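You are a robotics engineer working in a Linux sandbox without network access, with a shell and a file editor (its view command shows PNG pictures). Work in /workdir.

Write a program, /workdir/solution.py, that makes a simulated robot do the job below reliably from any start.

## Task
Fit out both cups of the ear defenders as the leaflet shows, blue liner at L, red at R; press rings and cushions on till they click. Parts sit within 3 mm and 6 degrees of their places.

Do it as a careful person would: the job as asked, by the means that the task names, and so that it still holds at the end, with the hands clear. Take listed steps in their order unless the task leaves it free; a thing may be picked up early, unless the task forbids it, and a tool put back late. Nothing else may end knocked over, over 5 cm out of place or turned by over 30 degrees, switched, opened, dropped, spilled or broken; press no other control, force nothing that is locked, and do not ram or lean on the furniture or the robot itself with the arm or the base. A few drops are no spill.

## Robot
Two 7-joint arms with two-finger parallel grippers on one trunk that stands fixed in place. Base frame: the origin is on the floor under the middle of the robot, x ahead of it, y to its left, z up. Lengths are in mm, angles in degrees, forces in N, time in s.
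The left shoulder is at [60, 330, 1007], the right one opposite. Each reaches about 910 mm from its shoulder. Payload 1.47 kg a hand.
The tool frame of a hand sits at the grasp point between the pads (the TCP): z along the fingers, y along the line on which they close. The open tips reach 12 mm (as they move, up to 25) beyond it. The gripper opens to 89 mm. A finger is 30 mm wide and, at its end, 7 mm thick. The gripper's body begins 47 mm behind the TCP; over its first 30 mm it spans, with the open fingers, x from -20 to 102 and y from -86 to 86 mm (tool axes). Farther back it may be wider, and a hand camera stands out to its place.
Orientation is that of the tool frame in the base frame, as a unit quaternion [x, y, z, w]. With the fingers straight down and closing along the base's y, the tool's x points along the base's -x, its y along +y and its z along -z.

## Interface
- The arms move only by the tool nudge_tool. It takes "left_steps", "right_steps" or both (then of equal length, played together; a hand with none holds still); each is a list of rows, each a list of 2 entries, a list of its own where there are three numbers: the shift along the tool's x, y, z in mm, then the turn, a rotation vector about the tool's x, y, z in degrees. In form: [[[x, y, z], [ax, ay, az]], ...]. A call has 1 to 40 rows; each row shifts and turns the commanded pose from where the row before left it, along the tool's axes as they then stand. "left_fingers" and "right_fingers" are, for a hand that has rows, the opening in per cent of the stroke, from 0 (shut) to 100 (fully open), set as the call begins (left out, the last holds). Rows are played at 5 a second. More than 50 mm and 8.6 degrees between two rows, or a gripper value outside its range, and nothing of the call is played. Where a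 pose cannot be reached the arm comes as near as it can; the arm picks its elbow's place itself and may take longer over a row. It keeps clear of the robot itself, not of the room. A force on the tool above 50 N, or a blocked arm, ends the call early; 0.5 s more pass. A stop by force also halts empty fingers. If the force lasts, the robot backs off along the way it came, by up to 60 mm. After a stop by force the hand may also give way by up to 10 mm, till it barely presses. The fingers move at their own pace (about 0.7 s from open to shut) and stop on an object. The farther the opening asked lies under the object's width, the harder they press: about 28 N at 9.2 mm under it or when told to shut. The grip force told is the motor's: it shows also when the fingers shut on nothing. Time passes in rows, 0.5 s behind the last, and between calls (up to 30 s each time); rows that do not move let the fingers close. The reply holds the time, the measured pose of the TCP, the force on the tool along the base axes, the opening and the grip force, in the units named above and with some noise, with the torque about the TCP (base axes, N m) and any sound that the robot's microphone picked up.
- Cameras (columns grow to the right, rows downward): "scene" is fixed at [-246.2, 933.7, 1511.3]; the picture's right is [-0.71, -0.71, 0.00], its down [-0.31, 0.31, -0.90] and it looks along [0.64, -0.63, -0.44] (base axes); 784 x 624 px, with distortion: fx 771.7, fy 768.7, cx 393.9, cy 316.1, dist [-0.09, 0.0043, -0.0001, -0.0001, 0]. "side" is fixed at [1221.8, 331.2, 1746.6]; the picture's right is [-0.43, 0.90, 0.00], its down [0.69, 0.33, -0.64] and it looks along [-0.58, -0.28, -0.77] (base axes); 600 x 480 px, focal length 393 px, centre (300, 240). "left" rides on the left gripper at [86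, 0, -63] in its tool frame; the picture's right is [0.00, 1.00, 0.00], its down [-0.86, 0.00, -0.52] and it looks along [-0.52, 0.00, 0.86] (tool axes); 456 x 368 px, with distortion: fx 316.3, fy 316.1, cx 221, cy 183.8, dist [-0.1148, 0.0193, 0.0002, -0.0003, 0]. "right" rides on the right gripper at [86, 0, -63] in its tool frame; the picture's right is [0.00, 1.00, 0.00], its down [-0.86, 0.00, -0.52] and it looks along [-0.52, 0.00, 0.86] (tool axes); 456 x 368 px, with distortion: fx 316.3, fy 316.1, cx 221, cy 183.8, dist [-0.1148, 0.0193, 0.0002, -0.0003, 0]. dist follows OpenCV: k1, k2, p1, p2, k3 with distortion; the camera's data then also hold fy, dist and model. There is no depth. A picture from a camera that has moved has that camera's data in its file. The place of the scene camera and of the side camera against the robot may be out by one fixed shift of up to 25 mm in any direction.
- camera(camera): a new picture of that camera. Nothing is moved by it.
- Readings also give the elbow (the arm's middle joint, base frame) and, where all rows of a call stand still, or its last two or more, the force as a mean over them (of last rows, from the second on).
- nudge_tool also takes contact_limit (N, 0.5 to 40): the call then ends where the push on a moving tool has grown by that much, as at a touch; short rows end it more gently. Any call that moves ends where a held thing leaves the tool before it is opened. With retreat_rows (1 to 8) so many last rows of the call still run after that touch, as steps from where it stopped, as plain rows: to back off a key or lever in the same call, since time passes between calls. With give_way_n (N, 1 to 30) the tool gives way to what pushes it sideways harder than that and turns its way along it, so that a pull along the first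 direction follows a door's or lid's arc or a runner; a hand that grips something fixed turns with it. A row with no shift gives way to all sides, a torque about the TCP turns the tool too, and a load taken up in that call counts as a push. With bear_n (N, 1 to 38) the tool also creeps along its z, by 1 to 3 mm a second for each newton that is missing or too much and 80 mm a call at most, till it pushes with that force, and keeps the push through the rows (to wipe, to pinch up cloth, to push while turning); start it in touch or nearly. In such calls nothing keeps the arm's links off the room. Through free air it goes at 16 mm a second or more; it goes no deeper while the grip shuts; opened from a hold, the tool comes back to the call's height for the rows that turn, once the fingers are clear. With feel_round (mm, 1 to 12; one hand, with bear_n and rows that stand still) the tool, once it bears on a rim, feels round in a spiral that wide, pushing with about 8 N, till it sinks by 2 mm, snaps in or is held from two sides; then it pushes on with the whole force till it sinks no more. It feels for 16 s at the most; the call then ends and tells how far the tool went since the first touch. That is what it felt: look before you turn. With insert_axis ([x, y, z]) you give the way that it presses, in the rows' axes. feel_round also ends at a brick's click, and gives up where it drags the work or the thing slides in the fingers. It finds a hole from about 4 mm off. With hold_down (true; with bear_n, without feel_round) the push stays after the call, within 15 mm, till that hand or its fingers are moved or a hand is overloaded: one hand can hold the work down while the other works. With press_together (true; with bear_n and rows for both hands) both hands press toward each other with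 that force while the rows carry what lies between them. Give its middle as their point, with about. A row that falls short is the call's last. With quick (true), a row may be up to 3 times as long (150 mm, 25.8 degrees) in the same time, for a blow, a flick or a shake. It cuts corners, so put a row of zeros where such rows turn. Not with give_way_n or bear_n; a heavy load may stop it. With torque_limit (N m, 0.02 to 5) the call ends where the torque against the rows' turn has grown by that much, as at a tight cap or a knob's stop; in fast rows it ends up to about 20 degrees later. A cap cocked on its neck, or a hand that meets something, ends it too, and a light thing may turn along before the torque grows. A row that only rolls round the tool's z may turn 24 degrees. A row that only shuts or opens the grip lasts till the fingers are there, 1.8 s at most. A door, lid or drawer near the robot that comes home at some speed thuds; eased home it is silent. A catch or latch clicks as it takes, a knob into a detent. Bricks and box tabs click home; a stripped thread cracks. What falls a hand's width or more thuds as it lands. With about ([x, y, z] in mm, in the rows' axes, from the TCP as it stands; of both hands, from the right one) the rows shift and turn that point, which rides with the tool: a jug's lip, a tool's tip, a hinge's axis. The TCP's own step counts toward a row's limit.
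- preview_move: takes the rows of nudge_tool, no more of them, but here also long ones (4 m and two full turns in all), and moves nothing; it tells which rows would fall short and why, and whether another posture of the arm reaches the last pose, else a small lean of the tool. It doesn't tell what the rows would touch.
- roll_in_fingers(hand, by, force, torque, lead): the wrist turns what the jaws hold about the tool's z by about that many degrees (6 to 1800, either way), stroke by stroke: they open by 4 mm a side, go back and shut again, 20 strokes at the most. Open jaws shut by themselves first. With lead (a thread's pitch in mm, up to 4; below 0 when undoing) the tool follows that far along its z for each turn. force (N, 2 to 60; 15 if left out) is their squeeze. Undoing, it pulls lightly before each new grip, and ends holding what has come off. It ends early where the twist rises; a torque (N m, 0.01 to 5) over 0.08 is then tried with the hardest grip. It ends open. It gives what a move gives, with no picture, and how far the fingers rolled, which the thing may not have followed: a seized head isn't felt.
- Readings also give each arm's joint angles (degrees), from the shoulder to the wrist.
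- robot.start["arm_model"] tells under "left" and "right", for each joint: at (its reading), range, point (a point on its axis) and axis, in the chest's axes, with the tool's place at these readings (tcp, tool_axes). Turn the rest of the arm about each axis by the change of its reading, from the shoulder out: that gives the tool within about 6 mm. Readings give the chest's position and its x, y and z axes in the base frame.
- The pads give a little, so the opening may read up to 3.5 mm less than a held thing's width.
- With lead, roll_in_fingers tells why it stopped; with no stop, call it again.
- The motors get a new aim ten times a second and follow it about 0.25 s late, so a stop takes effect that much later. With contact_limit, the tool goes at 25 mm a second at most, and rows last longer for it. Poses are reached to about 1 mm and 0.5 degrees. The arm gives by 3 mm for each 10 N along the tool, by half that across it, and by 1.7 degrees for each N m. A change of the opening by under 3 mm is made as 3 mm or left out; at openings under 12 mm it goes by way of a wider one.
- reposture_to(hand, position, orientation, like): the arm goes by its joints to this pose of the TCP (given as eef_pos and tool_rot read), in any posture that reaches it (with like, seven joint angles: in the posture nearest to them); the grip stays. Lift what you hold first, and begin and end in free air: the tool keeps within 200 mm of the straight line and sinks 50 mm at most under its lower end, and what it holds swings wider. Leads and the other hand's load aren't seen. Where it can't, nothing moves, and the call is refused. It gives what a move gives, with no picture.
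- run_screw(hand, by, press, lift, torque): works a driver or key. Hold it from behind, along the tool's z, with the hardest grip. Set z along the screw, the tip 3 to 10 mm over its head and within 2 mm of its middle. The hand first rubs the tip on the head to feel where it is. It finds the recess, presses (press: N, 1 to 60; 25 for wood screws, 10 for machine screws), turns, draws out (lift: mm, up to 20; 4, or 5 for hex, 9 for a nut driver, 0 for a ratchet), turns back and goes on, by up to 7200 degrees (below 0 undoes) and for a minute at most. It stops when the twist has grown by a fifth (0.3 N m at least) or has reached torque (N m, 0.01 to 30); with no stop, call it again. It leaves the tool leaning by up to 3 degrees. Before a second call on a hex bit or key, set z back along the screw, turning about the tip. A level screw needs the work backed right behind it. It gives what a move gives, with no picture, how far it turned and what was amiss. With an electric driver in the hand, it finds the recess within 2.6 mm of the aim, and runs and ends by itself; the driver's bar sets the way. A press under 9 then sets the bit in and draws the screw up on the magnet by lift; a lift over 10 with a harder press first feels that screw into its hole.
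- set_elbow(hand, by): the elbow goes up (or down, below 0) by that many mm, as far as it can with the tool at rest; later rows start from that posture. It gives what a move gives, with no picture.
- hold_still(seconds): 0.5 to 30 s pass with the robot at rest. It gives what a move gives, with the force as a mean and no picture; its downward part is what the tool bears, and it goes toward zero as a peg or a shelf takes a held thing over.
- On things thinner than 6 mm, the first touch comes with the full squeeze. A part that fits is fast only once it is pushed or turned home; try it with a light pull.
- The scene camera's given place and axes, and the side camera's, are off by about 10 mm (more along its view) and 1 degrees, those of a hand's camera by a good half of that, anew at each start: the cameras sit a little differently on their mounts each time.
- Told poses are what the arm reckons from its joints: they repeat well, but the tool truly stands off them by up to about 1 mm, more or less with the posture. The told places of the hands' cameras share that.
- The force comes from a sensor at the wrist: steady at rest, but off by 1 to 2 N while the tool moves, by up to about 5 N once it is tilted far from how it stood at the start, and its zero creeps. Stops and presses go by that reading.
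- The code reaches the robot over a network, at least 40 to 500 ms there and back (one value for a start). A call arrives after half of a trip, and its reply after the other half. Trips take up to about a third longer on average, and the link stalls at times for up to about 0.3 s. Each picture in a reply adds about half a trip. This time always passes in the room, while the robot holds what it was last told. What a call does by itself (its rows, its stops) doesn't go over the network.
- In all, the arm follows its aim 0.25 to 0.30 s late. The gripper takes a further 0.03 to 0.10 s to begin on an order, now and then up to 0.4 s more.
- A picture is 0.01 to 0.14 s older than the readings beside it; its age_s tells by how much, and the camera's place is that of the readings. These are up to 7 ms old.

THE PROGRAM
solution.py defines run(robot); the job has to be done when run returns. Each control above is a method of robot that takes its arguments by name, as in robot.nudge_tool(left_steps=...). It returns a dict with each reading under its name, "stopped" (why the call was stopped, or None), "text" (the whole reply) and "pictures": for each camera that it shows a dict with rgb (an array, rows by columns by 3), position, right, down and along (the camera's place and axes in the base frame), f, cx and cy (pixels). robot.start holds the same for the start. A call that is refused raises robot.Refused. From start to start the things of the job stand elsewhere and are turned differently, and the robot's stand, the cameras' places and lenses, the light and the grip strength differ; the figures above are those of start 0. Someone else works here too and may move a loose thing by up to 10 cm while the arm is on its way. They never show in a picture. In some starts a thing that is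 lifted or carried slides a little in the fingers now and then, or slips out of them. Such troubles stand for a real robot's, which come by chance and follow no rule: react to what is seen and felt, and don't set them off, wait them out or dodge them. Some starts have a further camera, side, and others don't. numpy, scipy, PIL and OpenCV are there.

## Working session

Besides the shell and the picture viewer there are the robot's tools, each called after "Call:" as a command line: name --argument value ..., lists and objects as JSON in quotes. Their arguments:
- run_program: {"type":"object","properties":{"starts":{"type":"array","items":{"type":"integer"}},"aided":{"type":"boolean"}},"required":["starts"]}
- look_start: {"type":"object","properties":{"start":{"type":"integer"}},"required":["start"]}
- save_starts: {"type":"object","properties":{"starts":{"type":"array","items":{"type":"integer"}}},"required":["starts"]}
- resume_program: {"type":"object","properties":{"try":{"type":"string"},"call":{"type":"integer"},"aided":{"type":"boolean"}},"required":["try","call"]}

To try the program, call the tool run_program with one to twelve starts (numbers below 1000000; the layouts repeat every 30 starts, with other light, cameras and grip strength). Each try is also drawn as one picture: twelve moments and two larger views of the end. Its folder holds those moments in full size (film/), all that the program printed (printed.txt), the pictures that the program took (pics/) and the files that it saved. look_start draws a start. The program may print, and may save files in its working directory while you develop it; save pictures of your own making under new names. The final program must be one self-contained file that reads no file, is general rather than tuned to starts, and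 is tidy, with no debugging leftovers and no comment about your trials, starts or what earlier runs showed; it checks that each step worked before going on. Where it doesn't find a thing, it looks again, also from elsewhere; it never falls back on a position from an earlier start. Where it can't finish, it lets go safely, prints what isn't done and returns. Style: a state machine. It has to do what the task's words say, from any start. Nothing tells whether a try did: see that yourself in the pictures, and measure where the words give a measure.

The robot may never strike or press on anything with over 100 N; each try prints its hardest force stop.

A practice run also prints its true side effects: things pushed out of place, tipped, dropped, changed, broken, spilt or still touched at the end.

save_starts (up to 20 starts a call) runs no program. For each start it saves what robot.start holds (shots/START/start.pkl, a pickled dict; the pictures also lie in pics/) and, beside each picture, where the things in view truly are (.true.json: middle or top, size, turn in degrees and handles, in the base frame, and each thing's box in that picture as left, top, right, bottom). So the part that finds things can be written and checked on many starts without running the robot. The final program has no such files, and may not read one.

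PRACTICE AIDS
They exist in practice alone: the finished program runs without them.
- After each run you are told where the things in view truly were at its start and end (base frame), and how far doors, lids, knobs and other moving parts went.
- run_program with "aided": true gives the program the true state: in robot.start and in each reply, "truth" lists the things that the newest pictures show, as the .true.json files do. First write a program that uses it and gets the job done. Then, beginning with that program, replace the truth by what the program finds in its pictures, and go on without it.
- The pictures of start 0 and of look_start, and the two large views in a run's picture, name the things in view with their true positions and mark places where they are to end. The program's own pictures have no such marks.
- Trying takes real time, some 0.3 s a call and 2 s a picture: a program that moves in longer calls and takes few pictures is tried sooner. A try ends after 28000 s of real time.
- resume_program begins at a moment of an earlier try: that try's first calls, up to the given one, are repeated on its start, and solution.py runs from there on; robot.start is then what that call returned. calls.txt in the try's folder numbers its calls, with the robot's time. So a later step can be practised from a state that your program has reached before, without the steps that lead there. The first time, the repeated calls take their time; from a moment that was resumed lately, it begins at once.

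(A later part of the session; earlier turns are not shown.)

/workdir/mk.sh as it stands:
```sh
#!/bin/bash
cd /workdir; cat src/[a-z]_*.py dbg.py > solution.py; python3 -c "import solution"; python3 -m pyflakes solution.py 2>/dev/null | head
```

View /workdir/view/a.png

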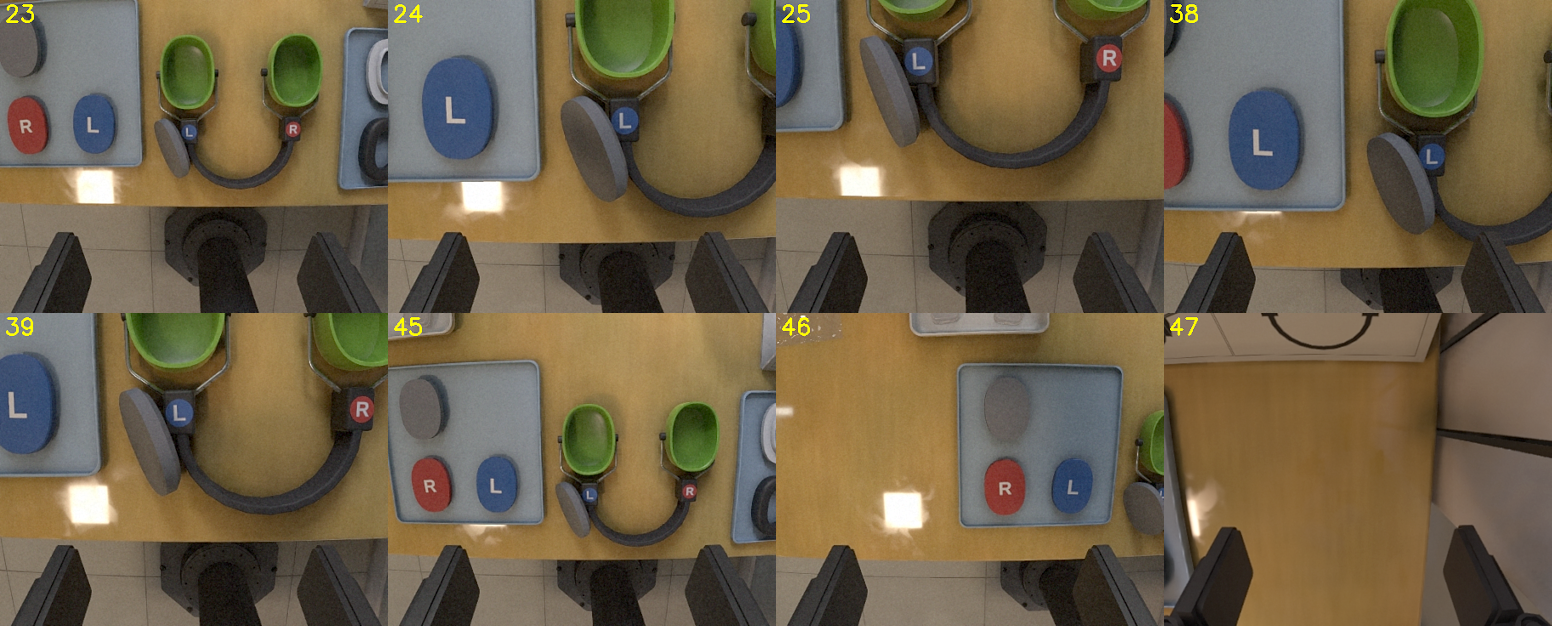

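```bash
cd /workdir && ./mk.sh && wc -l src/*.py && cat src/g_job.py
```

```text
   19 src/a_head.py
   96 src/b_geom.py
  159 src/c_things.py
  388 src/d_vision.py
  226 src/e_hand.py
  209 src/f_plan.py
  548 src/g_job.py
 1645 total
# ---------------------------------------------------------------- the job

class Stuck(Exception):
    """The job can't go on."""


class Job:
    """The state machine. A state does one thing, checks it, and gives the next state."""

    MOST_VISITS = 12             # to one state within one step
    BENCH_X = 660.0              # the middle of what the arms can work on
    TIGHT = 36.0                 # a grip that costs more than this is a poor one
    FAR, NEAR = 370.0, 195.0     # the camera's distances for an overview and for a close look

    def __init__(self, robot):
        self.robot = robot
        self.hands = [Hand(robot, "left"), Hand(robot, "right")]
        self.hand = self.hands[0]    # the one at work; the other one rests
        self.trays = []
        self.loose = []              # (kind, pose) of the parts that lie about
        self.defenders = None
        self.measured_by = None      # the hand that last saw them from close by
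        self.sides = {}              # the side of the defenders that each letter is on
        self.done = 0                # how many of the steps
        self.begin_step()

    def begin_step(self):
        self.part = None             # where this step's part was last seen lying
        self.grip = None             # the grip that it was last taken in
        self.in_hand = None          # its pose in the tool's frame while it is held
        self.on_cup = False
        self.presses, self.pressed_home = 0, False
        self.tried = []              # (place, style) of the grips that led nowhere
        self.visits = Counter()

    def run(self):
        state = self.prepare
        try:
            while state:
                self.visits[state.__name__] += 1
                if self.visits[state.__name__] > self.MOST_VISITS:
                    raise Stuck(f"'{state.__name__}' fails again and again")
                state = state()
        except (Stuck, self.robot.Refused) as trouble:
            self.give_up(trouble)

    # ------------------------------------------------------------ what is known

    @property
    def kind(self):
        return STEPS[self.done][0]

    def cup(self, letter=None):
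        """A cup's frame on the table; of this step's cup, if no letter is given."""
        return self.defenders @ Pose((CUP_X, self.sides[letter or STEPS[self.done][1]] * CUP_Y, 0))

    def last_in(self, letter=None):
        """The kind of part that last went home in a cup, or None."""
        kinds = [kind for kind, where in STEPS[:self.done] if where == (letter or STEPS[self.done][1])]
        return kinds[-1] if kinds else None

    def mouth(self, letter=None):
        """How high a cup stands now."""
        last = self.last_in(letter)
        return max(CUP_RIM, last.seat + last.height if last else 0)

    def looks(self):
        """What the defenders should show now."""
        steps = STEPS[:self.done + self.on_cup]
        last = {self.sides.get(letter): kind for kind, letter in steps}
        return defenders_shape({side: cup_top(last.get(side)) for side in (1, -1)})

    @property
    def edge(self):
        """The table reaches at least as near to the robot as the trays on it."""
        return min(tray(TRAY.edges[:, :3])[:, 0].min() for tray in self.trays)

    def relief(self):
        """All that stands on the bench, except this step's part."""
        letters = sorted(self.sides, key=self.sides.get, reverse=True)
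        return Relief([self.defenders(top) for top in defenders_tops([self.mouth(letter) for letter in letters])]
                      + [tray(top) for tray in self.trays for top in tray_tops()]
                      + [pose(kind.outline) for kind, pose in self.loose
                         if kind is not self.kind or apart(pose.p, self.part.p) > 15])

    def is_on_bench(self, point):
        """Whether the point is on the part of the table that is worked on."""
        return self.edge - 20 < point[0] < self.edge + 280

    def is_fitted(self, point):
        """Whether the point is in a cup that has a part in it."""
        return any(apart(point, self.cup(letter).p) < 25 for _, letter in STEPS[:self.done])

    def other_parts(self):
        """The middles of the parts that are known to lie flat or to be fitted."""
        return ([pose((0, 0, kind.height / 2)) for kind, pose in self.loose]
                + [self.cup(letter)((0, 0, kind.seat + kind.height / 2)) for kind, letter in STEPS[:self.done]])

    def at_hand(self):
        """Where parts of this step's kind lie flat."""
        return [pose for kind, pose in self.loose if kind is self.kind and not self.is_fitted(pose.p)]

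    def forget_part(self):
        self.loose = [(kind, pose) for kind, pose in self.loose
                      if kind is not self.kind or apart(pose.p, self.part.p) > 15]

    def free_place(self, relief, heading, lean):
        """The roomiest place near by, on or between the trays, that the hand reaches in that attitude."""
        ys = [tray.p[1] for tray in self.trays]
        grid = np.array(list(itertools.product(self.edge + np.arange(55, 190, 3.0),
                                               np.arange(min(ys) - 60, max(ys) + 60, 3.0), [TABLE])))
        merit = np.minimum(relief.room(grid), 56) - 0.02 * np.linalg.norm(grid - self.hand.tips, axis=1)
        best = grid[np.argmax(merit - 100 * ~self.hand.can_work(grid, heading, lean))]
        return np.array([*best[:2], relief.height(best)])

    # ------------------------------------------------------------ looking

    def use(self, hand):
        if hand is not self.hand:
            self.hand.rest()
            self.hand = hand
        if hand.wound_up:
            hand.rest()

    def use_nearer_hand(self, point):
        self.use(min(self.hands, key=lambda hand: apart(hand.shoulder, point)))

    def take_stock(self, view):
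        """Bring the list of loose parts up to date with a picture, as far as it shows them whole."""
        kept = [(kind, pose) for kind, pose in self.loose if view.share_in_sight(pose(kind.outline)) < 0.9]
        seen = [(kind, pose) for kind, pose in view.parts()
                if self.is_on_bench(pose.p) and not self.is_fitted(pose.p)
                and (view.share_in_sight(pose(kind.outline)) >= 0.9
                     or all(apart(pose.p, other.p) > 10 for _, other in kept))]
        self.loose = seen + [(kind, pose) for kind, pose in kept
                             if all(apart(pose.p, other.p) > 35 for _, other in seen)]

    def overview(self, point):
        """Look down from high up, and note the tray and the parts that show."""
        view = self.hand.look_at(point, self.FAR)
        tray = view.tray()
        if tray and view.share_in_sight(tray(TRAY.edges[:, :3])) > 0.7:
            self.trays = [tray] + [other for other in self.trays if apart(other.p, tray.p) > 200]
        if self.trays:
            self.take_stock(view)
        return view

    def follow_defenders(self, view):
        """Find the defenders where they should be; tells whether they are."""
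        pose = view.find_near(self.looks(), [self.defenders], 12, LEVEL)
        if pose:
            self.defenders = pose
        return bool(pose)

    def defenders_gone(self, view):
        """Whether the picture shows their place, but not them."""
        looks = self.looks()
        return (view.share_in_sight(self.defenders(looks.edges[:, :3])) > 0.6
                and not view.find_near(looks, [self.defenders], 12, LEVEL))

    def see_cup(self):
        """Measure the defenders from close over this step's cup; gives the view, or None if they have gone."""
        view = self.hand.look_at(self.cup()((-12, 0, self.kind.seat)), self.NEAR, self.cup().yaw)
        self.measured_by = self.hand
        return view if self.follow_defenders(view) else None

    def see_held(self, view):
        """Measure how the part sits in the fingers; gives its pose, or None if it doesn't show there."""
        kind, guess = self.kind, view.tool @ self.in_hand
        guesses = [guess.changed(np.array([0, 0, sag, 0, dip, 0])) for sag, dip in ((0, 0), (-4, 0), (0, 9), (0, -9))]
        shape = kind.shape if kind is RING else kind.shape.narrowed(view.opening / kind.width)
        slid = view.fit(shape, guess, SLID, (10, 5, 2.5))[0]
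        pose = view.confirm(shape, guess, [slid, view.find_near(shape, guesses, 10, IN_FINGERS)])
        if pose is None or not self.hand.holds:
            return None
        self.in_hand = view.tool.inverse() @ pose
        return pose

    def see_askew(self, point):
        """Look from two sides for this step's part near the point, however it leans; gives its pose or None."""
        views = [self.hand.look_at(on_table(*point[:2]) + shift, self.NEAR) for shift in ((10, 32, 25), (-30, -32, 25))]
        likeness, pose = find_askew(views, self.kind.shape, point, self.other_parts())
        return pose if likeness > np.clip(self.kind.shape.least, 0.55, 0.66) else None

    # ------------------------------------------------------------ moving things

    def slide_planner(self, *obstacles):
        others = [tray(TRAY.edges[:, :3]) for tray in self.trays]
        others += [pose(kind.outline) for kind, pose in self.loose
                   if all(apart(pose.p, self.cup(letter).p) > 25 for letter in self.sides)]
        return SlidePlanner(self.hands, self.defenders, Relief([*others, *obstacles]).room, self.edge)

    def slide(self, hand, grip, lean, way):
        """Take the defenders by their band and slide them through these poses."""
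        self.use(hand)
        view = hand.look_at(self.defenders((-15, 0, 0)), 260, np.clip(wrap((self.defenders @ grip).yaw), -30, 30))
        if not self.follow_defenders(view):
            return
        grip = self.defenders @ grip
        if hand.come_down(tips_at(grip.p, grip.yaw, lean, 10), opening=34):
            hand.grip(0)
            if 5 < hand.opening < 16:
                hold = self.defenders.inverse() @ hand.pose
                hand.move(*(pose @ hold for pose in way), pace=20, contact_limit=12)
                slid = hand.pose @ hold.inverse()
                self.defenders = Pose.level(*slid.p[:2], TABLE, slid.yaw)
            hand.grip(30)
        hand.rise_to(CLEAR, pace=15)

    def lift_over(self, relief, poses):
        """Raise the held part till it clears all on its way through these poses; gives its foot's height."""
        now, body = self.hand.pose @ self.in_hand, np.vstack([self.kind.foot * scale for scale in (0.5, 1.08)])
        height = 9 + max(relief.height(np.linspace(a(body), b(body), 30)).max() for a, b in zip([now, *poses], poses))
        self.hand.rise_to(self.hand.tips[2] + height - now(self.kind.foot)[:, 2].min(), pace=12)
        return height

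    # ------------------------------------------------------------ states: getting ready

    def prepare(self):
        for hand in self.hands:
            hand.turn_out()
        return self.survey

    def survey(self):
        """Each hand in turn finds the tray on its side, and from the parts in it how its camera sits."""
        if len(self.trays) >= len(self.hands):
            return self.find_defenders
        self.use(self.hands[len(self.trays)])
        tray = self.calibrate()
        if tray:
            self.overview(on_table(tray.p[0] - 25, tray.p[1]))
        return self.survey

    def calibrate(self):
        """Measure the camera's mount over a tray; gives that tray's rough pose, or None if it didn't work."""
        hand = self.hand
        x, y = ((0, 270), (30, 180), (-40, 350), (50, 350))[(self.visits["survey"] - 1 - len(self.trays)) % 4]
        views = [hand.look_at(on_table(self.BENCH_X + x, y * hand.outward), self.FAR)]
        heights = (-8, 2, 12)
        tray = views[0].tray(heights)
        parts = [(kind, pose) for kind, pose in views[0].parts(heights) if tray and apart(pose.p, tray.p) < 115]
        if len(parts) < 2:
            return None
        for aside, heading in ((55, 0), (0, 38), (0, -38), (-55, 0)):
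            views.append(hand.look_at(on_table(tray.p[0] - 10, tray.p[1] + aside), 230, heading))
        sightings = []
        for view, (number, (kind, pose)) in itertools.product(views, enumerate(parts)):
            guesses = [Pose.level(*pose.p[:2], TABLE + height, pose.yaw) for height in (-8, -2, 4, 10, 16)]
            seen = view.find_near(kind.shape, guesses, 20, (3, 3, 4, 0, 0, 5))
            if seen:
                lying = Pose((*seen.p[:2], TABLE + TRAY_FLOOR), seen.R)
                sightings.append((view, number, lying, view.trace(kind.shape, seen, 2)))
        if len({view for view, *_ in sightings}) < len(views):
            return None
        mount, agreement = solve_mount(hand.told_mount, sightings)
        if agreement < 0.7:
            return None
        hand.mount = mount
        return tray

    def find_defenders(self):
        """Look for the defenders, first where they were last, and read their tags."""
        spots = [on_table(self.BENCH_X + x, y) for x, y in ((20, 0), (-30, 70), (70, -70), (70, 70), (-30, -70))]
        for spot in ([self.defenders.p - [25, 0, 0]] if self.defenders else []) + spots:
            view = self.overview(spot)
            plane, reach = view.ground(0)
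            for _, pose in view.find(self.looks(), [plane], reach, 180, 2.0, LEVEL, 8):
                sides = view.tags(pose)
                if sorted(sides.values()) == [-1, 1] or sides.items() & self.sides.items():
                    self.defenders, self.sides, self.measured_by = pose, self.sides or sides, None
                    return self.arrange
        raise Stuck("the ear defenders are nowhere to be seen")

    def arrange(self):
        """Slide the defenders by their band till they face the robot and both arms reach both cups."""
        planner = self.slide_planner()
        plan = planner.plan() if planner.is_needed() else None
        if plan is None:
            return self.check if self.on_cup else self.choose_part
        self.slide(*plan)
        return self.find_defenders

    # ------------------------------------------------------------ states: fetching a part

    def choose_part(self):
        if self.done == len(STEPS):
            return self.finish
        if not self.at_hand():
            return self.search_part
        self.part = min(self.at_hand(), key=lambda pose: apart(pose.p, self.cup().p))
        self.use_nearer_hand(self.part.p)
        if self.measured_by is not self.hand and not self.see_cup():
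            return self.find_defenders
        return self.approach

    def search_part(self):
        """Look for a part that isn't where it should be: where it was last, on the trays, all over the bench."""
        last = [on_table(*self.part.p[:2])] if self.part else []
        wanted, examined = sum(kind is self.kind for kind, _ in STEPS[self.done:]), []
        for spots in (last, [tray.p - [25, 0, 0] for tray in self.trays],
                      [on_table(self.edge + 110, y) for y in (0, 140, -140, 400, -400)]):
            leads = list(last)
            for spot in sorted(spots, key=lambda spot: apart(spot, self.hand.tips)):
                self.use_nearer_hand(spot)
                view = self.overview(spot)
                if self.defenders_gone(view):
                    return self.find_defenders
                if len(self.at_hand()) >= wanted:
                    return self.choose_part
                leads += [point for point in view.leads(self.kind.shape) if self.is_on_bench(point)
                          and all(apart(point, other) > 20 for other in self.other_parts())][:3]
            for point in leads:
                if all(apart(point, other) > 30 for other in examined):
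                    examined.append(point)
                    self.use_nearer_hand(point)
                    self.part = self.see_askew(point)
                    if self.part:
                        return self.size_up
        if self.at_hand():
            return self.choose_part
        raise Stuck(f"the {self.kind.name} is nowhere to be seen")

    def approach(self):
        """Look at the part from close by, and measure how it lies."""
        kind, expected = self.kind, self.part
        view = self.hand.look_at(expected.p, self.NEAR)
        self.take_stock(view)
        flat = [pose for pose in self.at_hand() if apart(pose.p, expected.p) < 50]
        if flat:
            self.part = flat[0]
            if apart(self.part.p, expected.p) > 15:
                return self.approach
            under = self.relief().height(self.part(kind.foot * 0.93))
            if np.ptp(under) < 1 and under[0] < TABLE + TRAY_FLOOR + 1:
                self.part = view.fit(kind.shape, Pose.level(*self.part.p[:2], under[0], self.part.yaw), LEVEL)[0]
                return self.pick
            self.forget_part()
        askew = self.see_askew(self.part.p)
        self.part = askew or self.part
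        return self.size_up if askew or flat else self.search_part

    def size_up(self):
        """A part that lies on its cup may only need pressing; any other has to be taken."""
        self.on_cup = apart(self.part.p, self.cup().p) < 20 and self.part.tilt < 25
        return self.check if self.on_cup else self.pick

    def pick(self):
        """Take the part: by its two long sides if the fingers have room there, else in some other way."""
        kind, part = self.kind, self.part.facing(0)
        planner, cup = GripPlanner(kind, part, self.relief()), self.cup().shifted(UP * CUP_RIM)
        failures = Counter(style for place, style in self.tried if apart(place, part.p) < 10)

        def price(grip):
            return grip.cost + 8 * failures[grip.style] + 4 * (grip.hand is not self.hand)

        grip = min((grip for hand in self.hands for grip in planner.grips(hand, cup)), key=price, default=None)
        if (grip is None or price(grip) > self.TIGHT) and self.visits["make_room"] < 3:
            return self.make_room
        if grip is None:
            raise Stuck(f"the fingers find no room round the {kind.name}")
        self.tried.append((part.p, grip.style))
        self.use(grip.hand)
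        hand, self.grip, self.on_cup = self.hand, grip, False
        if not hand.come_down((part @ grip.tool).shifted(grip.way_in * (kind.height + 6)), grip.opening):
            return self.approach
        if part.tilt < 0.1:
            part = hand.look().find_near(kind.shape, [part], 5, LEVEL)
        if part is None:
            return self.search_part
        hand.go((part @ grip.tool).shifted(grip.way_in * (kind.height + 3)), within=1.2)
        if hand.move(part @ grip.tool, pace=3, contact_limit=3):
            return self.approach
        hand.take_hold(grip.shut)
        if not hand.holds:
            hand.grip(grip.opening)
            return self.approach
        self.part, self.in_hand = part, hand.pose.inverse() @ part
        self.forget_part()
        if grip.style != GripPlanner.PLAIN or part.tilt > 5:
            return self.put_down
        self.in_hand.p[1] = 0
        self.tried.pop()
        return self.carry

    def make_room(self):
        """Slide the defenders away from a part that lies too close to them for a good grip."""
        plan = self.slide_planner(self.part(self.kind.outline)).plan()
        if plan is None:
            return self.pick
        self.slide(*plan)
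        self.on_cup = False
        return self.find_defenders

    def put_down(self):
        """Lay the held part in a free place, as level as the grip allows, to take it afresh there."""
        def attitude(heading, roll, lean):
            return Pose(R=turn("z", heading) @ turn("x", roll) @ hand_axes(0, lean))

        def awkwardness(angles):
            held = attitude(*angles) @ self.in_hand
            return held.tilt + 0.3 * max(abs(angles[0]), abs(wrap(held.yaw, 180))) + 0.1 * angles[2]

        hand, relief = self.hand, self.relief()
        heading, roll, lean = min(itertools.product(range(-45, 46, 5), (0, -15, 15, -30, 30), LEANS), key=awkwardness)
        place, tool = self.free_place(relief, heading, lean), attitude(heading, roll, lean)
        held = tool @ self.in_hand
        goal = tool.shifted(place - [*held.p[:2], held(self.kind.foot)[:, 2].min()])
        rise = self.lift_over(relief, [goal @ self.in_hand]) - place[2]
        if hand.holds:
            hand.go(goal.shifted(UP * max(rise, hand.pose.p[2] - goal.p[2])), pace=20)
        if not hand.holds:
            return self.recover
        hand.sink(hand.pose.p[2] - goal.p[2] - 0.5, force=3)
        hand.grip(STROKE if self.grip.style[0] == "faces" else self.grip.opening)
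        self.part, self.in_hand = Pose.level(*place, held.yaw), None
        self.loose.append((self.kind, self.part))
        return self.find_defenders

    # ------------------------------------------------------------ states: fitting it

    def carry(self):
        """Bring the part in low, behind the cups, to where it is in one picture with its own."""
        hand, kind, cup = self.hand, self.kind, self.cup()
        aside = np.clip(self.defenders.inverse()(hand.tips)[1], -CUP_Y - 75, CUP_Y + 75)
        way = [self.defenders @ Pose((CUP_X - 98, aside, 0)), cup @ Pose((-98, 0, 0)), cup @ Pose((-50, 0, 0))]
        rise = self.lift_over(self.relief(), way) - TABLE
        arrived = hand.holds and hand.go(*(pose.shifted(UP * rise) @ self.in_hand.inverse() for pose in way), pace=25)
        view = hand.look()
        held = self.see_held(view)
        if held is None:
            return self.recover
        if not arrived:
            if not hand.reply["stopped"]:
                hand.rest()
            return self.carry
        if held.tilt > 15 or hand.lean_for(cup.shifted(UP * CUP_RIM), leans=[182 - hand.pose.tilt]) is None:
            return self.recover
        view.hide(held(kind.outline * [1.06, 1.06, 1]))
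        top = cup_top(self.last_in())
        seen = view.confirm(top, cup, [view.find_near(top, [cup], 12, (3, 3, 0, 0, 0, 0.3))])
        if seen is None or view.agreement(top, seen) < 0.75:
            return self.recover
        self.defenders = seen @ cup.inverse() @ self.defenders
        return self.set_in

    def set_in(self):
        """Line the part up over the cup, lower it into the mouth and let it go."""
        hand, kind, cup = self.hand, self.kind, self.cup()
        over = cup.shifted(UP * (self.mouth() + 4))
        for _ in range(3):
            goal = over @ self.in_hand.inverse()
            arrived = hand.go(Pose((*goal.p[:2], max(goal.p[2], hand.pose.p[2])), goal.R), goal, pace=15, within=1.2)
            view = hand.look()
            held = self.see_held(view)
            if held is None:
                return self.recover
            view.hide(held(kind.outline * [1.06, 1.06, 1]))
            if held.tilt > 15 or view.agreement(self.looks(), self.defenders) < 0.5:
                return self.recover
            if apart(held.p, over.p) < 1.2 and abs(wrap(held.yaw - over.yaw)) < 2 and held.tilt < 4:
                break
        else:
            if not arrived:
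                return self.recover
        hand.sink(min(held.p[2] - kind.seat - 1, hand.tips[2] - CUP_RIM - 0.8) - TABLE, force=3, pace=2)
        hand.grip(kind.width + 10)
        hand.rise_to(hand.tips[2] + 20, pace=7)
        self.in_hand, self.on_cup, self.presses, self.pressed_home = None, True, 0, False
        return self.check

    def recover(self):
        """Things aren't as they should be: lay the part down if the fingers still feel it, else look for it."""
        if self.in_hand and self.hand.holds:
            # It may hang lower than it did.
            self.hand.rise_to(self.hand.tips[2] + 20, pace=10)
            return self.put_down
        self.in_hand, self.part = None, Pose(on_table(*self.hand.tips[:2]))
        return self.search_part

    def check(self):
        """See how the part sits on its cup."""
        kind, view = self.kind, self.see_cup()
        if view is None:
            return self.find_defenders
        cup = self.cup()
        seat = cup.shifted(UP * (kind.seat + 2 * (kind.clicks and not self.pressed_home)))
        part = view.confirm(kind.shape, seat, [view.find_near(kind.shape, [seat], 6, NEARLY_LEVEL)])
        part = part or self.see_askew(cup.p)
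        if part is None:
            self.on_cup = False
            return self.recover
        self.part = part = part.facing(cup.yaw)
        off = seat.inverse() @ part
        aside, turned = apart(off.p, (0, 0)), abs(off.yaw)
        if self.pressed_home and aside < 3 and turned < 6 and off.tilt < 6:
            print(f"The {kind.name} is home at {STEPS[self.done][1]}.")
            self.done += 1
            self.begin_step()
            return self.choose_part
        if self.presses < 3 and off.tilt < 25 and (aside < 6 and turned < 10 or part.p[2] < TABLE + self.mouth() - 6):
            return self.press
        return self.pick

    def press(self):
        """Press the part home: foam lightly, till it is felt at its depth; a ring or cushion till it clicks."""
        hand, kind, cup, part = self.hand, self.kind, self.cup(), self.part
        uphill = -(cup.R.T @ part.R[:, 2])[:2] * 200
        if kind.clicks:
            spot, opening = (np.clip(uphill[0], -12, 12) * (self.presses > 0), 0), 46
        else:
            spot, opening = np.clip(uphill, (-24, -14), (8, 14)), 0
        point = cup((*spot, max(self.mouth(), part(kind.outline)[:, 2].max() - TABLE) + 5))
        lean = hand.lean_for(Pose(point, cup.R), leans=(12, *LEANS)) or LEANS[-1]
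        snaps = hand.snaps
        if (hand.come_down(tips_at(point, cup.yaw, lean, opening), opening)
                and hand.sink(hand.tips[2] - TABLE - kind.seat, force=3, pace=2)):
            proud = hand.tips[2] - TABLE - kind.seat - kind.height
            if kind.clicks:
                hand.bear(min(38, 31 + 4 * self.presses))
            elif proud > 1.5:
                hand.bear(5 + 2 * self.presses)
            else:
                self.pressed_home = proud > -5
        hand.rise_to(CLEAR)
        self.presses += 1
        self.pressed_home |= kind.clicks and hand.snaps > snaps
        return self.check

    # ------------------------------------------------------------ states: ending

    def finish(self):
        for hand in self.hands:
            hand.rest()
        print("Both cups are fitted out.")

    def give_up(self, trouble):
        """Lay down what is held, take the hands away, and tell what is left."""
        print(f"Stopped: {trouble}.")
        print("Not done:", ", ".join(f"{kind.name} at {letter}" for kind, letter in STEPS[self.done:]))
        with suppress(Stuck, self.robot.Refused):
            if self.in_hand and self.hand.holds:
                self.put_down()
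        with suppress(self.robot.Refused):
            self.hand.rest()


def run(robot):
    Job(robot).run()
```

```bash
cd /workdir && cat src/a_head.py src/b_geom.py src/c_things.py src/e_hand.py
```

```text
"""Fit out a pair of ear defenders: damper pads, liners, clamp rings, cushions.

The class Job is the state machine: each of its states is a method that gives the next one.
Lengths are in mm, angles in degrees, forces in N; places are in the robot's base frame.
"""
import heapq
import itertools
import math
from collections import Counter
from contextlib import suppress
from dataclasses import dataclass
from functools import cached_property

import cv2
import numpy as np
from scipy import ndimage
from scipy.optimize import differential_evolution, least_squares
from scipy.spatial.transform import Rotation

# ---------------------------------------------------------------- geometry

UP = np.array([0.0, 0.0, 1.0])


def wrap(angle, period=360.0):
    return (angle + period / 2) % period - period / 2


def turn(axis, angle):
    return Rotation.from_euler(axis, angle, degrees=True).as_matrix()


def spin(vector):
    return Rotation.from_rotvec(np.radians(vector)).as_matrix()


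def spin_of(matrix):
    return np.degrees(Rotation.from_matrix(matrix).as_rotvec())


class Pose:
    """A rigid frame: its origin p, and its axes as the columns of R."""

    def __init__(self, p=(0, 0, 0), R=None):
        self.p = np.array(p, float)
        self.R = np.eye(3) if R is None else np.array(R, float)

    @staticmethod
    def level(x, y, z, yaw):
        return Pose((x, y, z), turn("z", yaw))

    def __matmul__(self, other):
        return Pose(self.p + self.R @ other.p, self.R @ other.R)

    def __call__(self, points):
        return np.asarray(points, float) @ self.R.T + self.p

    def inverse(self):
        return Pose(-self.R.T @ self.p, self.R.T)

    def shifted(self, shift):
        return Pose(self.p + shift, self.R)

    def changed(self, change):
        """Shifted along (first three numbers) and turned about (last three) its own axes."""
        return self @ Pose(change[:3], spin(change[3:]))

    def facing(self, heading):
        """The same pose of a two-ended thing, with its x toward the heading."""
        if abs(wrap(self.yaw - heading)) <= 90:
            return self
        return Pose(self.p, self.R @ turn("z", 180))

    @property
    def yaw(self):
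        return math.degrees(math.atan2(self.R[1, 0], self.R[0, 0]))

    @property
    def tilt(self):
        return math.degrees(math.acos(min(1.0, self.R[2, 2])))


def apart(a, b):
    return float(np.linalg.norm(np.asarray(a)[:2] - np.asarray(b)[:2]))


def loop(points, height, wall=0.0, rounding=0.0):
    """An edge that runs anticlockwise round a body.

    Its rows hold x, y, z, the outward normal's x and y, the depth of the wall under the edge and
    the radius to which the edge is rounded.
    """
    along = np.gradient(points, axis=0)
    along /= np.linalg.norm(along, axis=1)[:, None]
    ones = np.ones(len(points))
    return np.column_stack([points, height * ones, along[:, 1], -along[:, 0], wall * ones, rounding * ones])


def oval(half_length, half_width, height, count=72, power=2.4, hole=False, **profile):
    """The outline that cups and parts share: a superellipse, long along x."""
    t = (np.arange(-1, count + 1) + 0.5) * 2 * np.pi / count * (-1 if hole else 1)
    ray = np.column_stack([np.cos(t), np.sin(t)])
    ray /= (np.abs(ray) ** power).sum(axis=1, keepdims=True) ** (1 / power)
    return loop(ray * [half_length, half_width], height, **profile)[1:-1]


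def arc(radius, height, first=0.0, last=345.0, count=24, **profile):
    t = np.radians(np.linspace(first, last, count))
    return loop(radius * np.column_stack([np.cos(t), np.sin(t)]), height, **profile)


def moved(edge, x, y, z=0.0):
    return edge + [x, y, z, 0, 0, 0, 0]


# ---------------------------------------------------------------- the things of the job

TABLE = 750.0                    # height of the table's top; the heights below are over it
TRAY_FLOOR, TRAY_RIM = 4.0, 11.0
CUP_RIM, BAND_TOP = 36.0, 26.0
HIGHEST = 59.0                   # a finished cup

# The defenders' frame has its origin in their middle and its x from the band toward the cups.
CUP_X, CUP_Y, TAG_X, BAND_X, BAND_RADIUS = 40.0, 66.0, -32.0, -41.0, 63.5

# Colours are told against the table's wood, as logarithms: red to green, blue to green, brightness.
TAG_COLOURS = {"L": (-0.6, 1.15, -0.2), "R": (0.6, 0.63, -0.2)}
TAG = arc(7.5, BAND_TOP)[:, :3]


class Shape:
    """What a thing shows from above, in its own frame (origin in the middle of its foot).

    Its colour is read on the face's points; least is the likeness that a find has to reach.
    """

    def __init__(self, edges, least, face=(), colour=None, leans=False):
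        self.edges, self.least, self.colour, self.leans = np.vstack(edges), least, colour, leans
        self.face = np.vstack(face)[:, :3] if len(face) else None
        self.level = float(self.edges[0, 2])

    def contours(self, eye):
        """Where the edges show from the eye (or eyes), and again with the foot of each wall in sight."""
        points, (wall, rounding) = self.edges[:, :3], self.edges[:, 5:].T[..., None]
        outward = self.edges[:, 3:6] * [1, 1, 0]
        ray = eye[..., None, :] - points
        slant = np.arctan2((ray * outward).sum(axis=-1), ray[..., 2])[..., None]
        points = points + rounding * (outward * (np.cos(slant) - 1) - UP * np.sin(slant))
        feet = points - UP * wall * (slant > 0)
        return np.stack([feet if self.leans else points, feet])

    def leaning(self):
        """The same thing askew, when both the top and the foot of its walls have to show."""
        tops = self.edges[self.edges[:, 5] > 0] * [1, 1, 1, 1, 1, 0, 1]
        return Shape([self.edges, tops], self.least, [self.face], self.colour, leans=True)

    def narrowed(self, factor):
        """The same thing squashed across."""
        edges = self.edges * [1, factor, 1, factor, 1, 1, 1]
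        edges[:, 3:5] /= np.linalg.norm(edges[:, 3:5], axis=1)[:, None]
        return Shape([edges], self.least, [self.face * [1, factor, 1]], self.colour)


def liner_shape(colour):
    return Shape([oval(38.7, 27.6, 10, wall=10)], 0.55, [oval(35, 24, 10, 36), oval(27, 19, 10, 36)], colour)


PAD_SHAPE = Shape([oval(38.9, 28, 16, wall=16)], 0.75,
                  [oval(35, 24, 16, 24), oval(25, 16, 16, 24), oval(12, 7, 16, 24)], (-0.27, 0.74, -0.27))
RING_SHAPE = Shape([oval(43, 32.1, 10.8), oval(28.6, 17.7, 15.7, 48, hole=True)], 0.7,
                   [oval(39, 28, 11, 36), oval(36, 25, 11, 36)], (-0.21, 0.63, 0.45))
CUSHION_SHAPE = Shape([oval(44.7, 33.6, 11, rounding=9.5), oval(26.6, 15.6, 9, 48, hole=True, rounding=11)], 0.5,
                      [oval(40, 29, 17, 36), oval(33, 22, 17, 36)], (-0.21, 0.65, -0.9))
CUP = Shape([oval(43.3, 32.3, CUP_RIM), oval(40.2, 29.2, CUP_RIM - 0.7, 48, hole=True)], 0.5)
TRAY = Shape([oval(110, 110, TRAY_RIM - 1, 120, power=20, wall=10)], 0.55,
             [oval(100, 100, TRAY_FLOOR, power=20)], (-0.38, 0.78, 0.25))


@dataclass(frozen=True, eq=False)
class Kind:
    """A kind of part, and how it is handled."""
    name: str
    shape: Shape
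    length: float
    width: float
    height: float
    seat: float                  # height of its foot when it is home
    hold: float                  # height of the finger tips over its foot in the grip
    squeeze: float               # how far the opening asked lies under its width
    clicks: bool = False         # it has a hole, is pressed beside that, and clicks home

    @property
    def outline(self):
        return oval(self.length / 2, self.width / 2, self.height, 36)[:, :3]

    @property
    def foot(self):
        return self.outline * [1, 1, 0]


PAD = Kind("damper pad", PAD_SHAPE, 78, 56, 16, seat=4, hold=3.5, squeeze=12)
BLUE_LINER = Kind("blue liner", liner_shape((-0.78, 1.3, -0.55)), 78, 56, 10, seat=20, hold=2.5, squeeze=11)
RED_LINER = Kind("red liner", liner_shape((0.83, 0.62, -0.72)), 78, 56, 10, seat=20, hold=2.5, squeeze=11)
RING = Kind("clamp ring", RING_SHAPE, 86, 64, 15.5, seat=30.2, hold=3, squeeze=10, clicks=True)
CUSHION = Kind("cushion", CUSHION_SHAPE, 90, 68, 18, seat=41, hold=4, squeeze=12, clicks=True)
KINDS = (PAD, BLUE_LINER, RED_LINER, RING, CUSHION)

# The leaflet's steps, in its order.
STEPS = ((PAD, "L"), (PAD, "R"), (BLUE_LINER, "L"), (RED_LINER, "R"),
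         (RING, "L"), (RING, "R"), (CUSHION, "L"), (CUSHION, "R"))


def cup_top(kind):
    """What a cup shows from above when that kind of part was the last to go in."""
    return Shape([moved(kind.shape.edges, 0, 0, kind.seat)], 0.5) if kind and kind.clicks else CUP


def defenders_shape(tops):
    """tops tells the cups' shapes by their side: 1 (toward the frame's y) or -1."""
    band = (arc(BAND_RADIUS + 4.5, BAND_TOP, 98, 262, 40, wall=BAND_TOP),
            arc(BAND_RADIUS - 4.5, BAND_TOP, 262, 98, 40, wall=BAND_TOP))
    return Shape([moved(top.edges, CUP_X, side * CUP_Y) for side, top in tops.items()]
                 + [moved(arc(9.5, BAND_TOP), TAG_X, side * CUP_Y) for side in tops]
                 + [moved(edge, BAND_X, 0) for edge in band], 0.5)


def defenders_tops(mouths=(CUP_RIM, CUP_RIM)):
    """The areas that the defenders cover, as outlines at their heights; mouths tells those of the cups."""
    band = np.vstack([arc(BAND_RADIUS + 5, BAND_TOP, 90, 270, 16), arc(BAND_RADIUS - 8, BAND_TOP, 270, 90, 10)])
    yoke = np.array([(5, 41), (-17, 41), (-38, 38), (-56, 12), (-88, 12)], float)
    yoke = loop(np.vstack([yoke, yoke[::-1] * [1, -1]]), BAND_TOP)
    tops = [moved(band, BAND_X, 0)]
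    for side, mouth in zip((1, -1), mouths):
        tops += [moved(outline, CUP_X, side * CUP_Y) for outline in (yoke, oval(44.5, 33.5, mouth, 20))]
    return [top[:, :3] for top in tops]


def tray_tops():
    """A tray's floor and rim, likewise."""
    outer, inner = (oval(half, half, TRAY_RIM, power=20)[:, :3] for half in (110.5, 105.5))
    return [outer - UP * (TRAY_RIM - TRAY_FLOOR), np.vstack([outer, outer[:1], inner[:1], inner[::-1]])]


class Relief:
    """How high things stand on the bench, from the outlines of their tops."""

    CORNER, CELL, SIZE = np.array([350.0, -700.0]), 0.5, (1500, 2800)

    def __init__(self, tops):
        self.heights = np.full(self.SIZE, TABLE, np.float32)
        for top in sorted(tops, key=lambda top: top[:, 2].max()):
            cv2.fillPoly(self.heights, [np.column_stack(self.cells(top)[::-1])], float(top[:, 2].max()))

    def cells(self, points):
        cells = np.rint((np.asarray(points)[..., :2] - self.CORNER) / self.CELL)
        return tuple(np.moveaxis(np.clip(cells, 0, np.subtract(self.SIZE, 1)).astype(np.int32), -1, 0))

    def height(self, points):
        return self.heights[self.cells(points)]

    def leeway(self, points):
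        """How far the points are over what stands under them."""
        return points[..., 2] - self.height(points)

    @cached_property
    def distances(self):
        floor = self.heights < TABLE + TRAY_FLOOR + 2
        return self.CELL * cv2.distanceTransform(floor.astype(np.uint8), cv2.DIST_L2, 5)

    def room(self, points):
        """How far the points are from the nearest thing that rises from the table or a tray's floor."""
        return self.distances[self.cells(points)]


# ---------------------------------------------------------------- moving

FINGER_HALF_WIDTH = 15.0
LEANS = (20, 25, 30, 35, 40, 45)     # the fingers lean outward no more than the reach needs
SPARE_REACH = 15.0
CLEAR = TABLE + HIGHEST + 12         # empty fingers travel above this height
STRAIGHT_ARM = [0, 10, 0, 120, 0, 30, 0]     # joint angles, with nothing rolled
STILL = [[0.0, 0.0, 0.0], [0.0, 0.0, 0.0]]


def hand_axes(heading, lean):
    """Fingers down, the camera's side toward the heading, and leaning that way."""
    return turn("z", heading) @ turn("x", 180) @ turn("y", lean)


def corner(opening):
    """The lowest corner of leaning fingers, midway between them, in the tool's frame."""
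    return np.array([-FINGER_HALF_WIDTH, 0.0, finger_length(opening)])


def tips_at(point, heading, lean, opening):
    axes = hand_axes(heading, lean)
    return Pose(point - axes @ corner(opening), axes)


class Hand:
    """One arm with its gripper and camera."""

    def __init__(self, robot, side):
        self.robot, self.side, self.reply = robot, side, robot.start
        self.told_mount = self.pose.inverse() @ camera_pose(robot.start["pictures"][side])
        self.mount = self.told_mount
        self.snaps = 0
        model = robot.start["arm_model"][side]
        joints = np.array(model["point"])
        self.shoulder = joints[1] + robot.start["chest position"]
        self.span = np.linalg.norm(joints[3] - joints[1]) + np.linalg.norm(joints[4] - joints[3])
        fingers, to_tool = np.array(model["tool_axes"])[2], model["tcp"] - joints[4]
        self.wrist_length = abs(to_tool @ fingers)
        self.wrist_offset = np.linalg.norm(np.cross(to_tool, fingers))
        self.roll_sense = math.copysign(1.0, model["axis"][6][2])
        self.outward = math.copysign(1.0, self.shoulder[1])
        self.rest_pose = Pose(self.shoulder + [560, 40 * self.outward, -70], hand_axes(0, LEANS[0]))

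    def read(self, name):
        return self.reply[f"{self.side}_{name}"]

    @property
    def pose(self):
        return Pose(self.read("eef_pos"), Rotation.from_quat(self.read("tool_rot")).as_matrix())

    @property
    def opening(self):
        return float(np.clip(self.read("opening"), 0.0, STROKE))

    @property
    def tips(self):
        return self.pose(corner(self.opening))

    @property
    def holds(self):
        return self.read("grasp_force") > 0.7 and self.opening > 5

    @property
    def wound_up(self):
        """Whether upper arm or forearm have rolled so far that the arm may run into its stops."""
        joints = self.read("joint angles")
        return abs(joints[2]) > 60 or abs(joints[4]) > 75

    @property
    def elbow_swing(self):
        """How far the elbow stands out of the upright plane through shoulder and wrist."""
        aside = np.cross(UP, self.pose((0, 0, -self.wrist_length)) - self.shoulder)
        return abs((self.read("elbow") - self.shoulder) @ aside) / np.linalg.norm(aside)

    def spare_reach(self, tips, heading, lean):
        """How far the arm is from full stretch with its finger tips at these points."""
        heading, lean = np.radians(heading), math.radians(lean)
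        ahead = np.stack([np.cos(heading), np.sin(heading), 0 * heading], -1)
        fingers = math.sin(lean) * ahead - math.cos(lean) * UP
        across = math.cos(lean) * ahead + math.sin(lean) * UP
        wrist = tips + FINGER_HALF_WIDTH * across - (self.wrist_length + 20) * fingers - self.shoulder
        along = (wrist * fingers).sum(-1)
        aside = np.sqrt((wrist * wrist).sum(-1) - along * along) - self.wrist_offset
        return self.span - np.hypot(along, aside)

    def wrist_twist(self, tips, heading):
        """How far the heading lies from the way that the arm reaches out to these points."""
        arm = tips - self.shoulder
        return np.abs(wrap(heading - np.degrees(np.arctan2(arm[..., 1], arm[..., 0]))))

    def can_work(self, tips, heading, lean):
        """Whether the arm can work with its finger tips at these points and above them."""
        able = (self.wrist_twist(tips, heading) < (105 if lean < 20 else 55)) & (np.abs(wrap(heading)) < 110)
        for rise in (0, 70):
            able &= self.spare_reach(tips + UP * rise, heading, lean) > SPARE_REACH
        return able

    def lean_for(self, *places, leans=LEANS):
        """The first lean at which the arm can work at all of these poses, or None."""
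        return next((lean for lean in leans if all(self.can_work(place.p, place.yaw, lean) for place in places)), None)

    def eye_on(self, point, distance, heading=0.0):
        """The pose from which the camera has the point in the middle of its picture."""
        for lean in LEANS:
            axes = hand_axes(heading, lean)
            pose = Pose(point - axes @ self.mount((0, 0, distance)), axes)
            if self.spare_reach(pose(corner(50)), heading, lean) > SPARE_REACH:
                break
        return pose

    def play(self, rows, opening=None, **options):
        order = {f"{self.side}_steps": rows, **options}
        if opening is not None:
            order[f"{self.side}_fingers"] = float(np.clip(100 * opening / STROKE, 0, 100))
        self.reply = self.robot.nudge_tool(**order)
        self.snaps += "snap" in str(self.reply.get("heard"))
        return self.reply["stopped"]

    def move(self, *goals, pace=35.0, opening=None, **options):
        """Go through the poses in straight lines; gives the reason if the move was stopped."""
        rows, here = [], self.pose
        for goal in goals:
            shift, swing = goal.p - here.p, spin_of(here.R.T @ goal.R)
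            count = max(1, math.ceil(np.linalg.norm(shift) / pace), math.ceil(np.linalg.norm(swing) / 7))
            for i in range(count):
                axes = here.R @ spin(swing * i / count)
                rows.append([(axes.T @ shift / count).tolist(), (swing / count).tolist()])
            here = goal
        rows += [STILL] * 2
        for i in range(0, len(rows), 40):
            if self.play(rows[i:i + 40], opening, **options):
                break
        return self.reply["stopped"]

    def is_at(self, goal, within):
        off = self.pose.inverse() @ goal
        return np.linalg.norm(off.p) <= within and np.linalg.norm(spin_of(off.R)) < 0.5 + within / 2

    def go(self, *goals, within=3.0, **options):
        """Move, and make up for what is left over; tells whether the hand got there."""
        goal = goals[-1]
        stopped = self.move(*goals, **options)
        if not stopped and not self.is_at(goal, within) and self.is_at(goal, 15):
            stopped = self.move(goal, pace=10)
        return not stopped and self.is_at(goal, within + 1)

    def rise_to(self, height, pace=20.0):
        """Lift the finger tips straight up to that height, unless they are above it."""
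        for _ in range(3):
            if height - self.tips[2] < 3 or not self.move(self.pose.shifted(UP * (height - self.tips[2])), pace=pace):
                break

    def raise_elbow(self):
        """Keep the elbow up: left alone, it drifts out to the side, where a wall may be."""
        if self.elbow_swing > 50:
            with suppress(self.robot.Refused):
                self.reply = self.robot.set_elbow(hand=self.side, by=120)

    def cross(self, goal, **options):
        """Travel above everything to a pose in free air; tells whether the hand got there."""
        self.rise_to(CLEAR)
        self.raise_elbow()
        if self.go(goal, **options):
            return True
        self.rest()
        return self.go(goal, **options)

    def sink(self, depth, force=4.0, pace=4.0):
        """Go straight down by up to depth; tells whether something pushed back on the way."""
        return bool(self.move(self.pose.shifted(-UP * depth), pace=pace, contact_limit=force))

    def bear(self, force):
        """Push straight down with that force, from a touch."""
        self.play([STILL] * 12, bear_n=force, insert_axis=(self.pose.R.T @ -UP).tolist())

    def come_down(self, goal, opening):
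        """Travel to above a pose and lower the hand to it with care; tells whether it got there."""
        rise = max(0.0, CLEAR - goal(corner(opening))[2])
        return (self.cross(goal.shifted(UP * rise), opening=opening, within=1.5)
                and not self.sink(self.pose.p[2] - goal.p[2], pace=5))

    def grip(self, opening):
        self.play([STILL] * 3, opening)

    def take_hold(self, opening):
        """Shut the fingers to that opening, and ease them for as long as they chatter on what they hold."""
        for ease in (0, 3.5, 7):
            self.grip(opening + ease)
            width, force = self.opening, self.read("grasp_force")
            self.play([STILL])
            if abs(self.opening - width) < 1 and abs(self.read("grasp_force") - force) < 2:
                break

    def turn_out(self):
        """Roll the hand half round, so that its camera is on the far side, and take it to its rest."""
        way = -math.copysign(1.0, self.read("joint angles")[6]) * self.roll_sense
        self.raise_elbow()
        start = self.pose
        halfway = [start.p[0], *(start.p[1:] + self.rest_pose.p[1:]) / 2]
        self.go(Pose(halfway, hand_axes(start.yaw + 90 * way, 0)), self.rest_pose)
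        self.rest()

    def rest(self):
        """Withdraw to in front of the shoulder, and there unwind the arm if it needs it."""
        if not self.is_at(self.rest_pose, 5):
            self.rise_to(CLEAR + 30)
            self.raise_elbow()
            self.go(self.rest_pose)
        self.raise_elbow()
        if self.wound_up or not self.is_at(self.rest_pose, 5):
            self.reply = self.robot.reposture_to(
                hand=self.side, position=self.rest_pose.p.tolist(),
                orientation=Rotation.from_matrix(self.rest_pose.R).as_quat().tolist(), like=STRAIGHT_ARM)

    def look(self):
        picture = self.robot.camera(camera=self.side)["pictures"][self.side]
        # The camera's axes are told more finely than the tool's.
        tool = Pose(self.pose.p, camera_pose(picture).R @ self.told_mount.R.T)
        return View(picture, tool, self.opening, self.mount)

    def look_at(self, point, distance, heading=0.0, opening=STROKE):
        self.cross(self.eye_on(point, distance, heading), opening=opening)
        return self.look()
```

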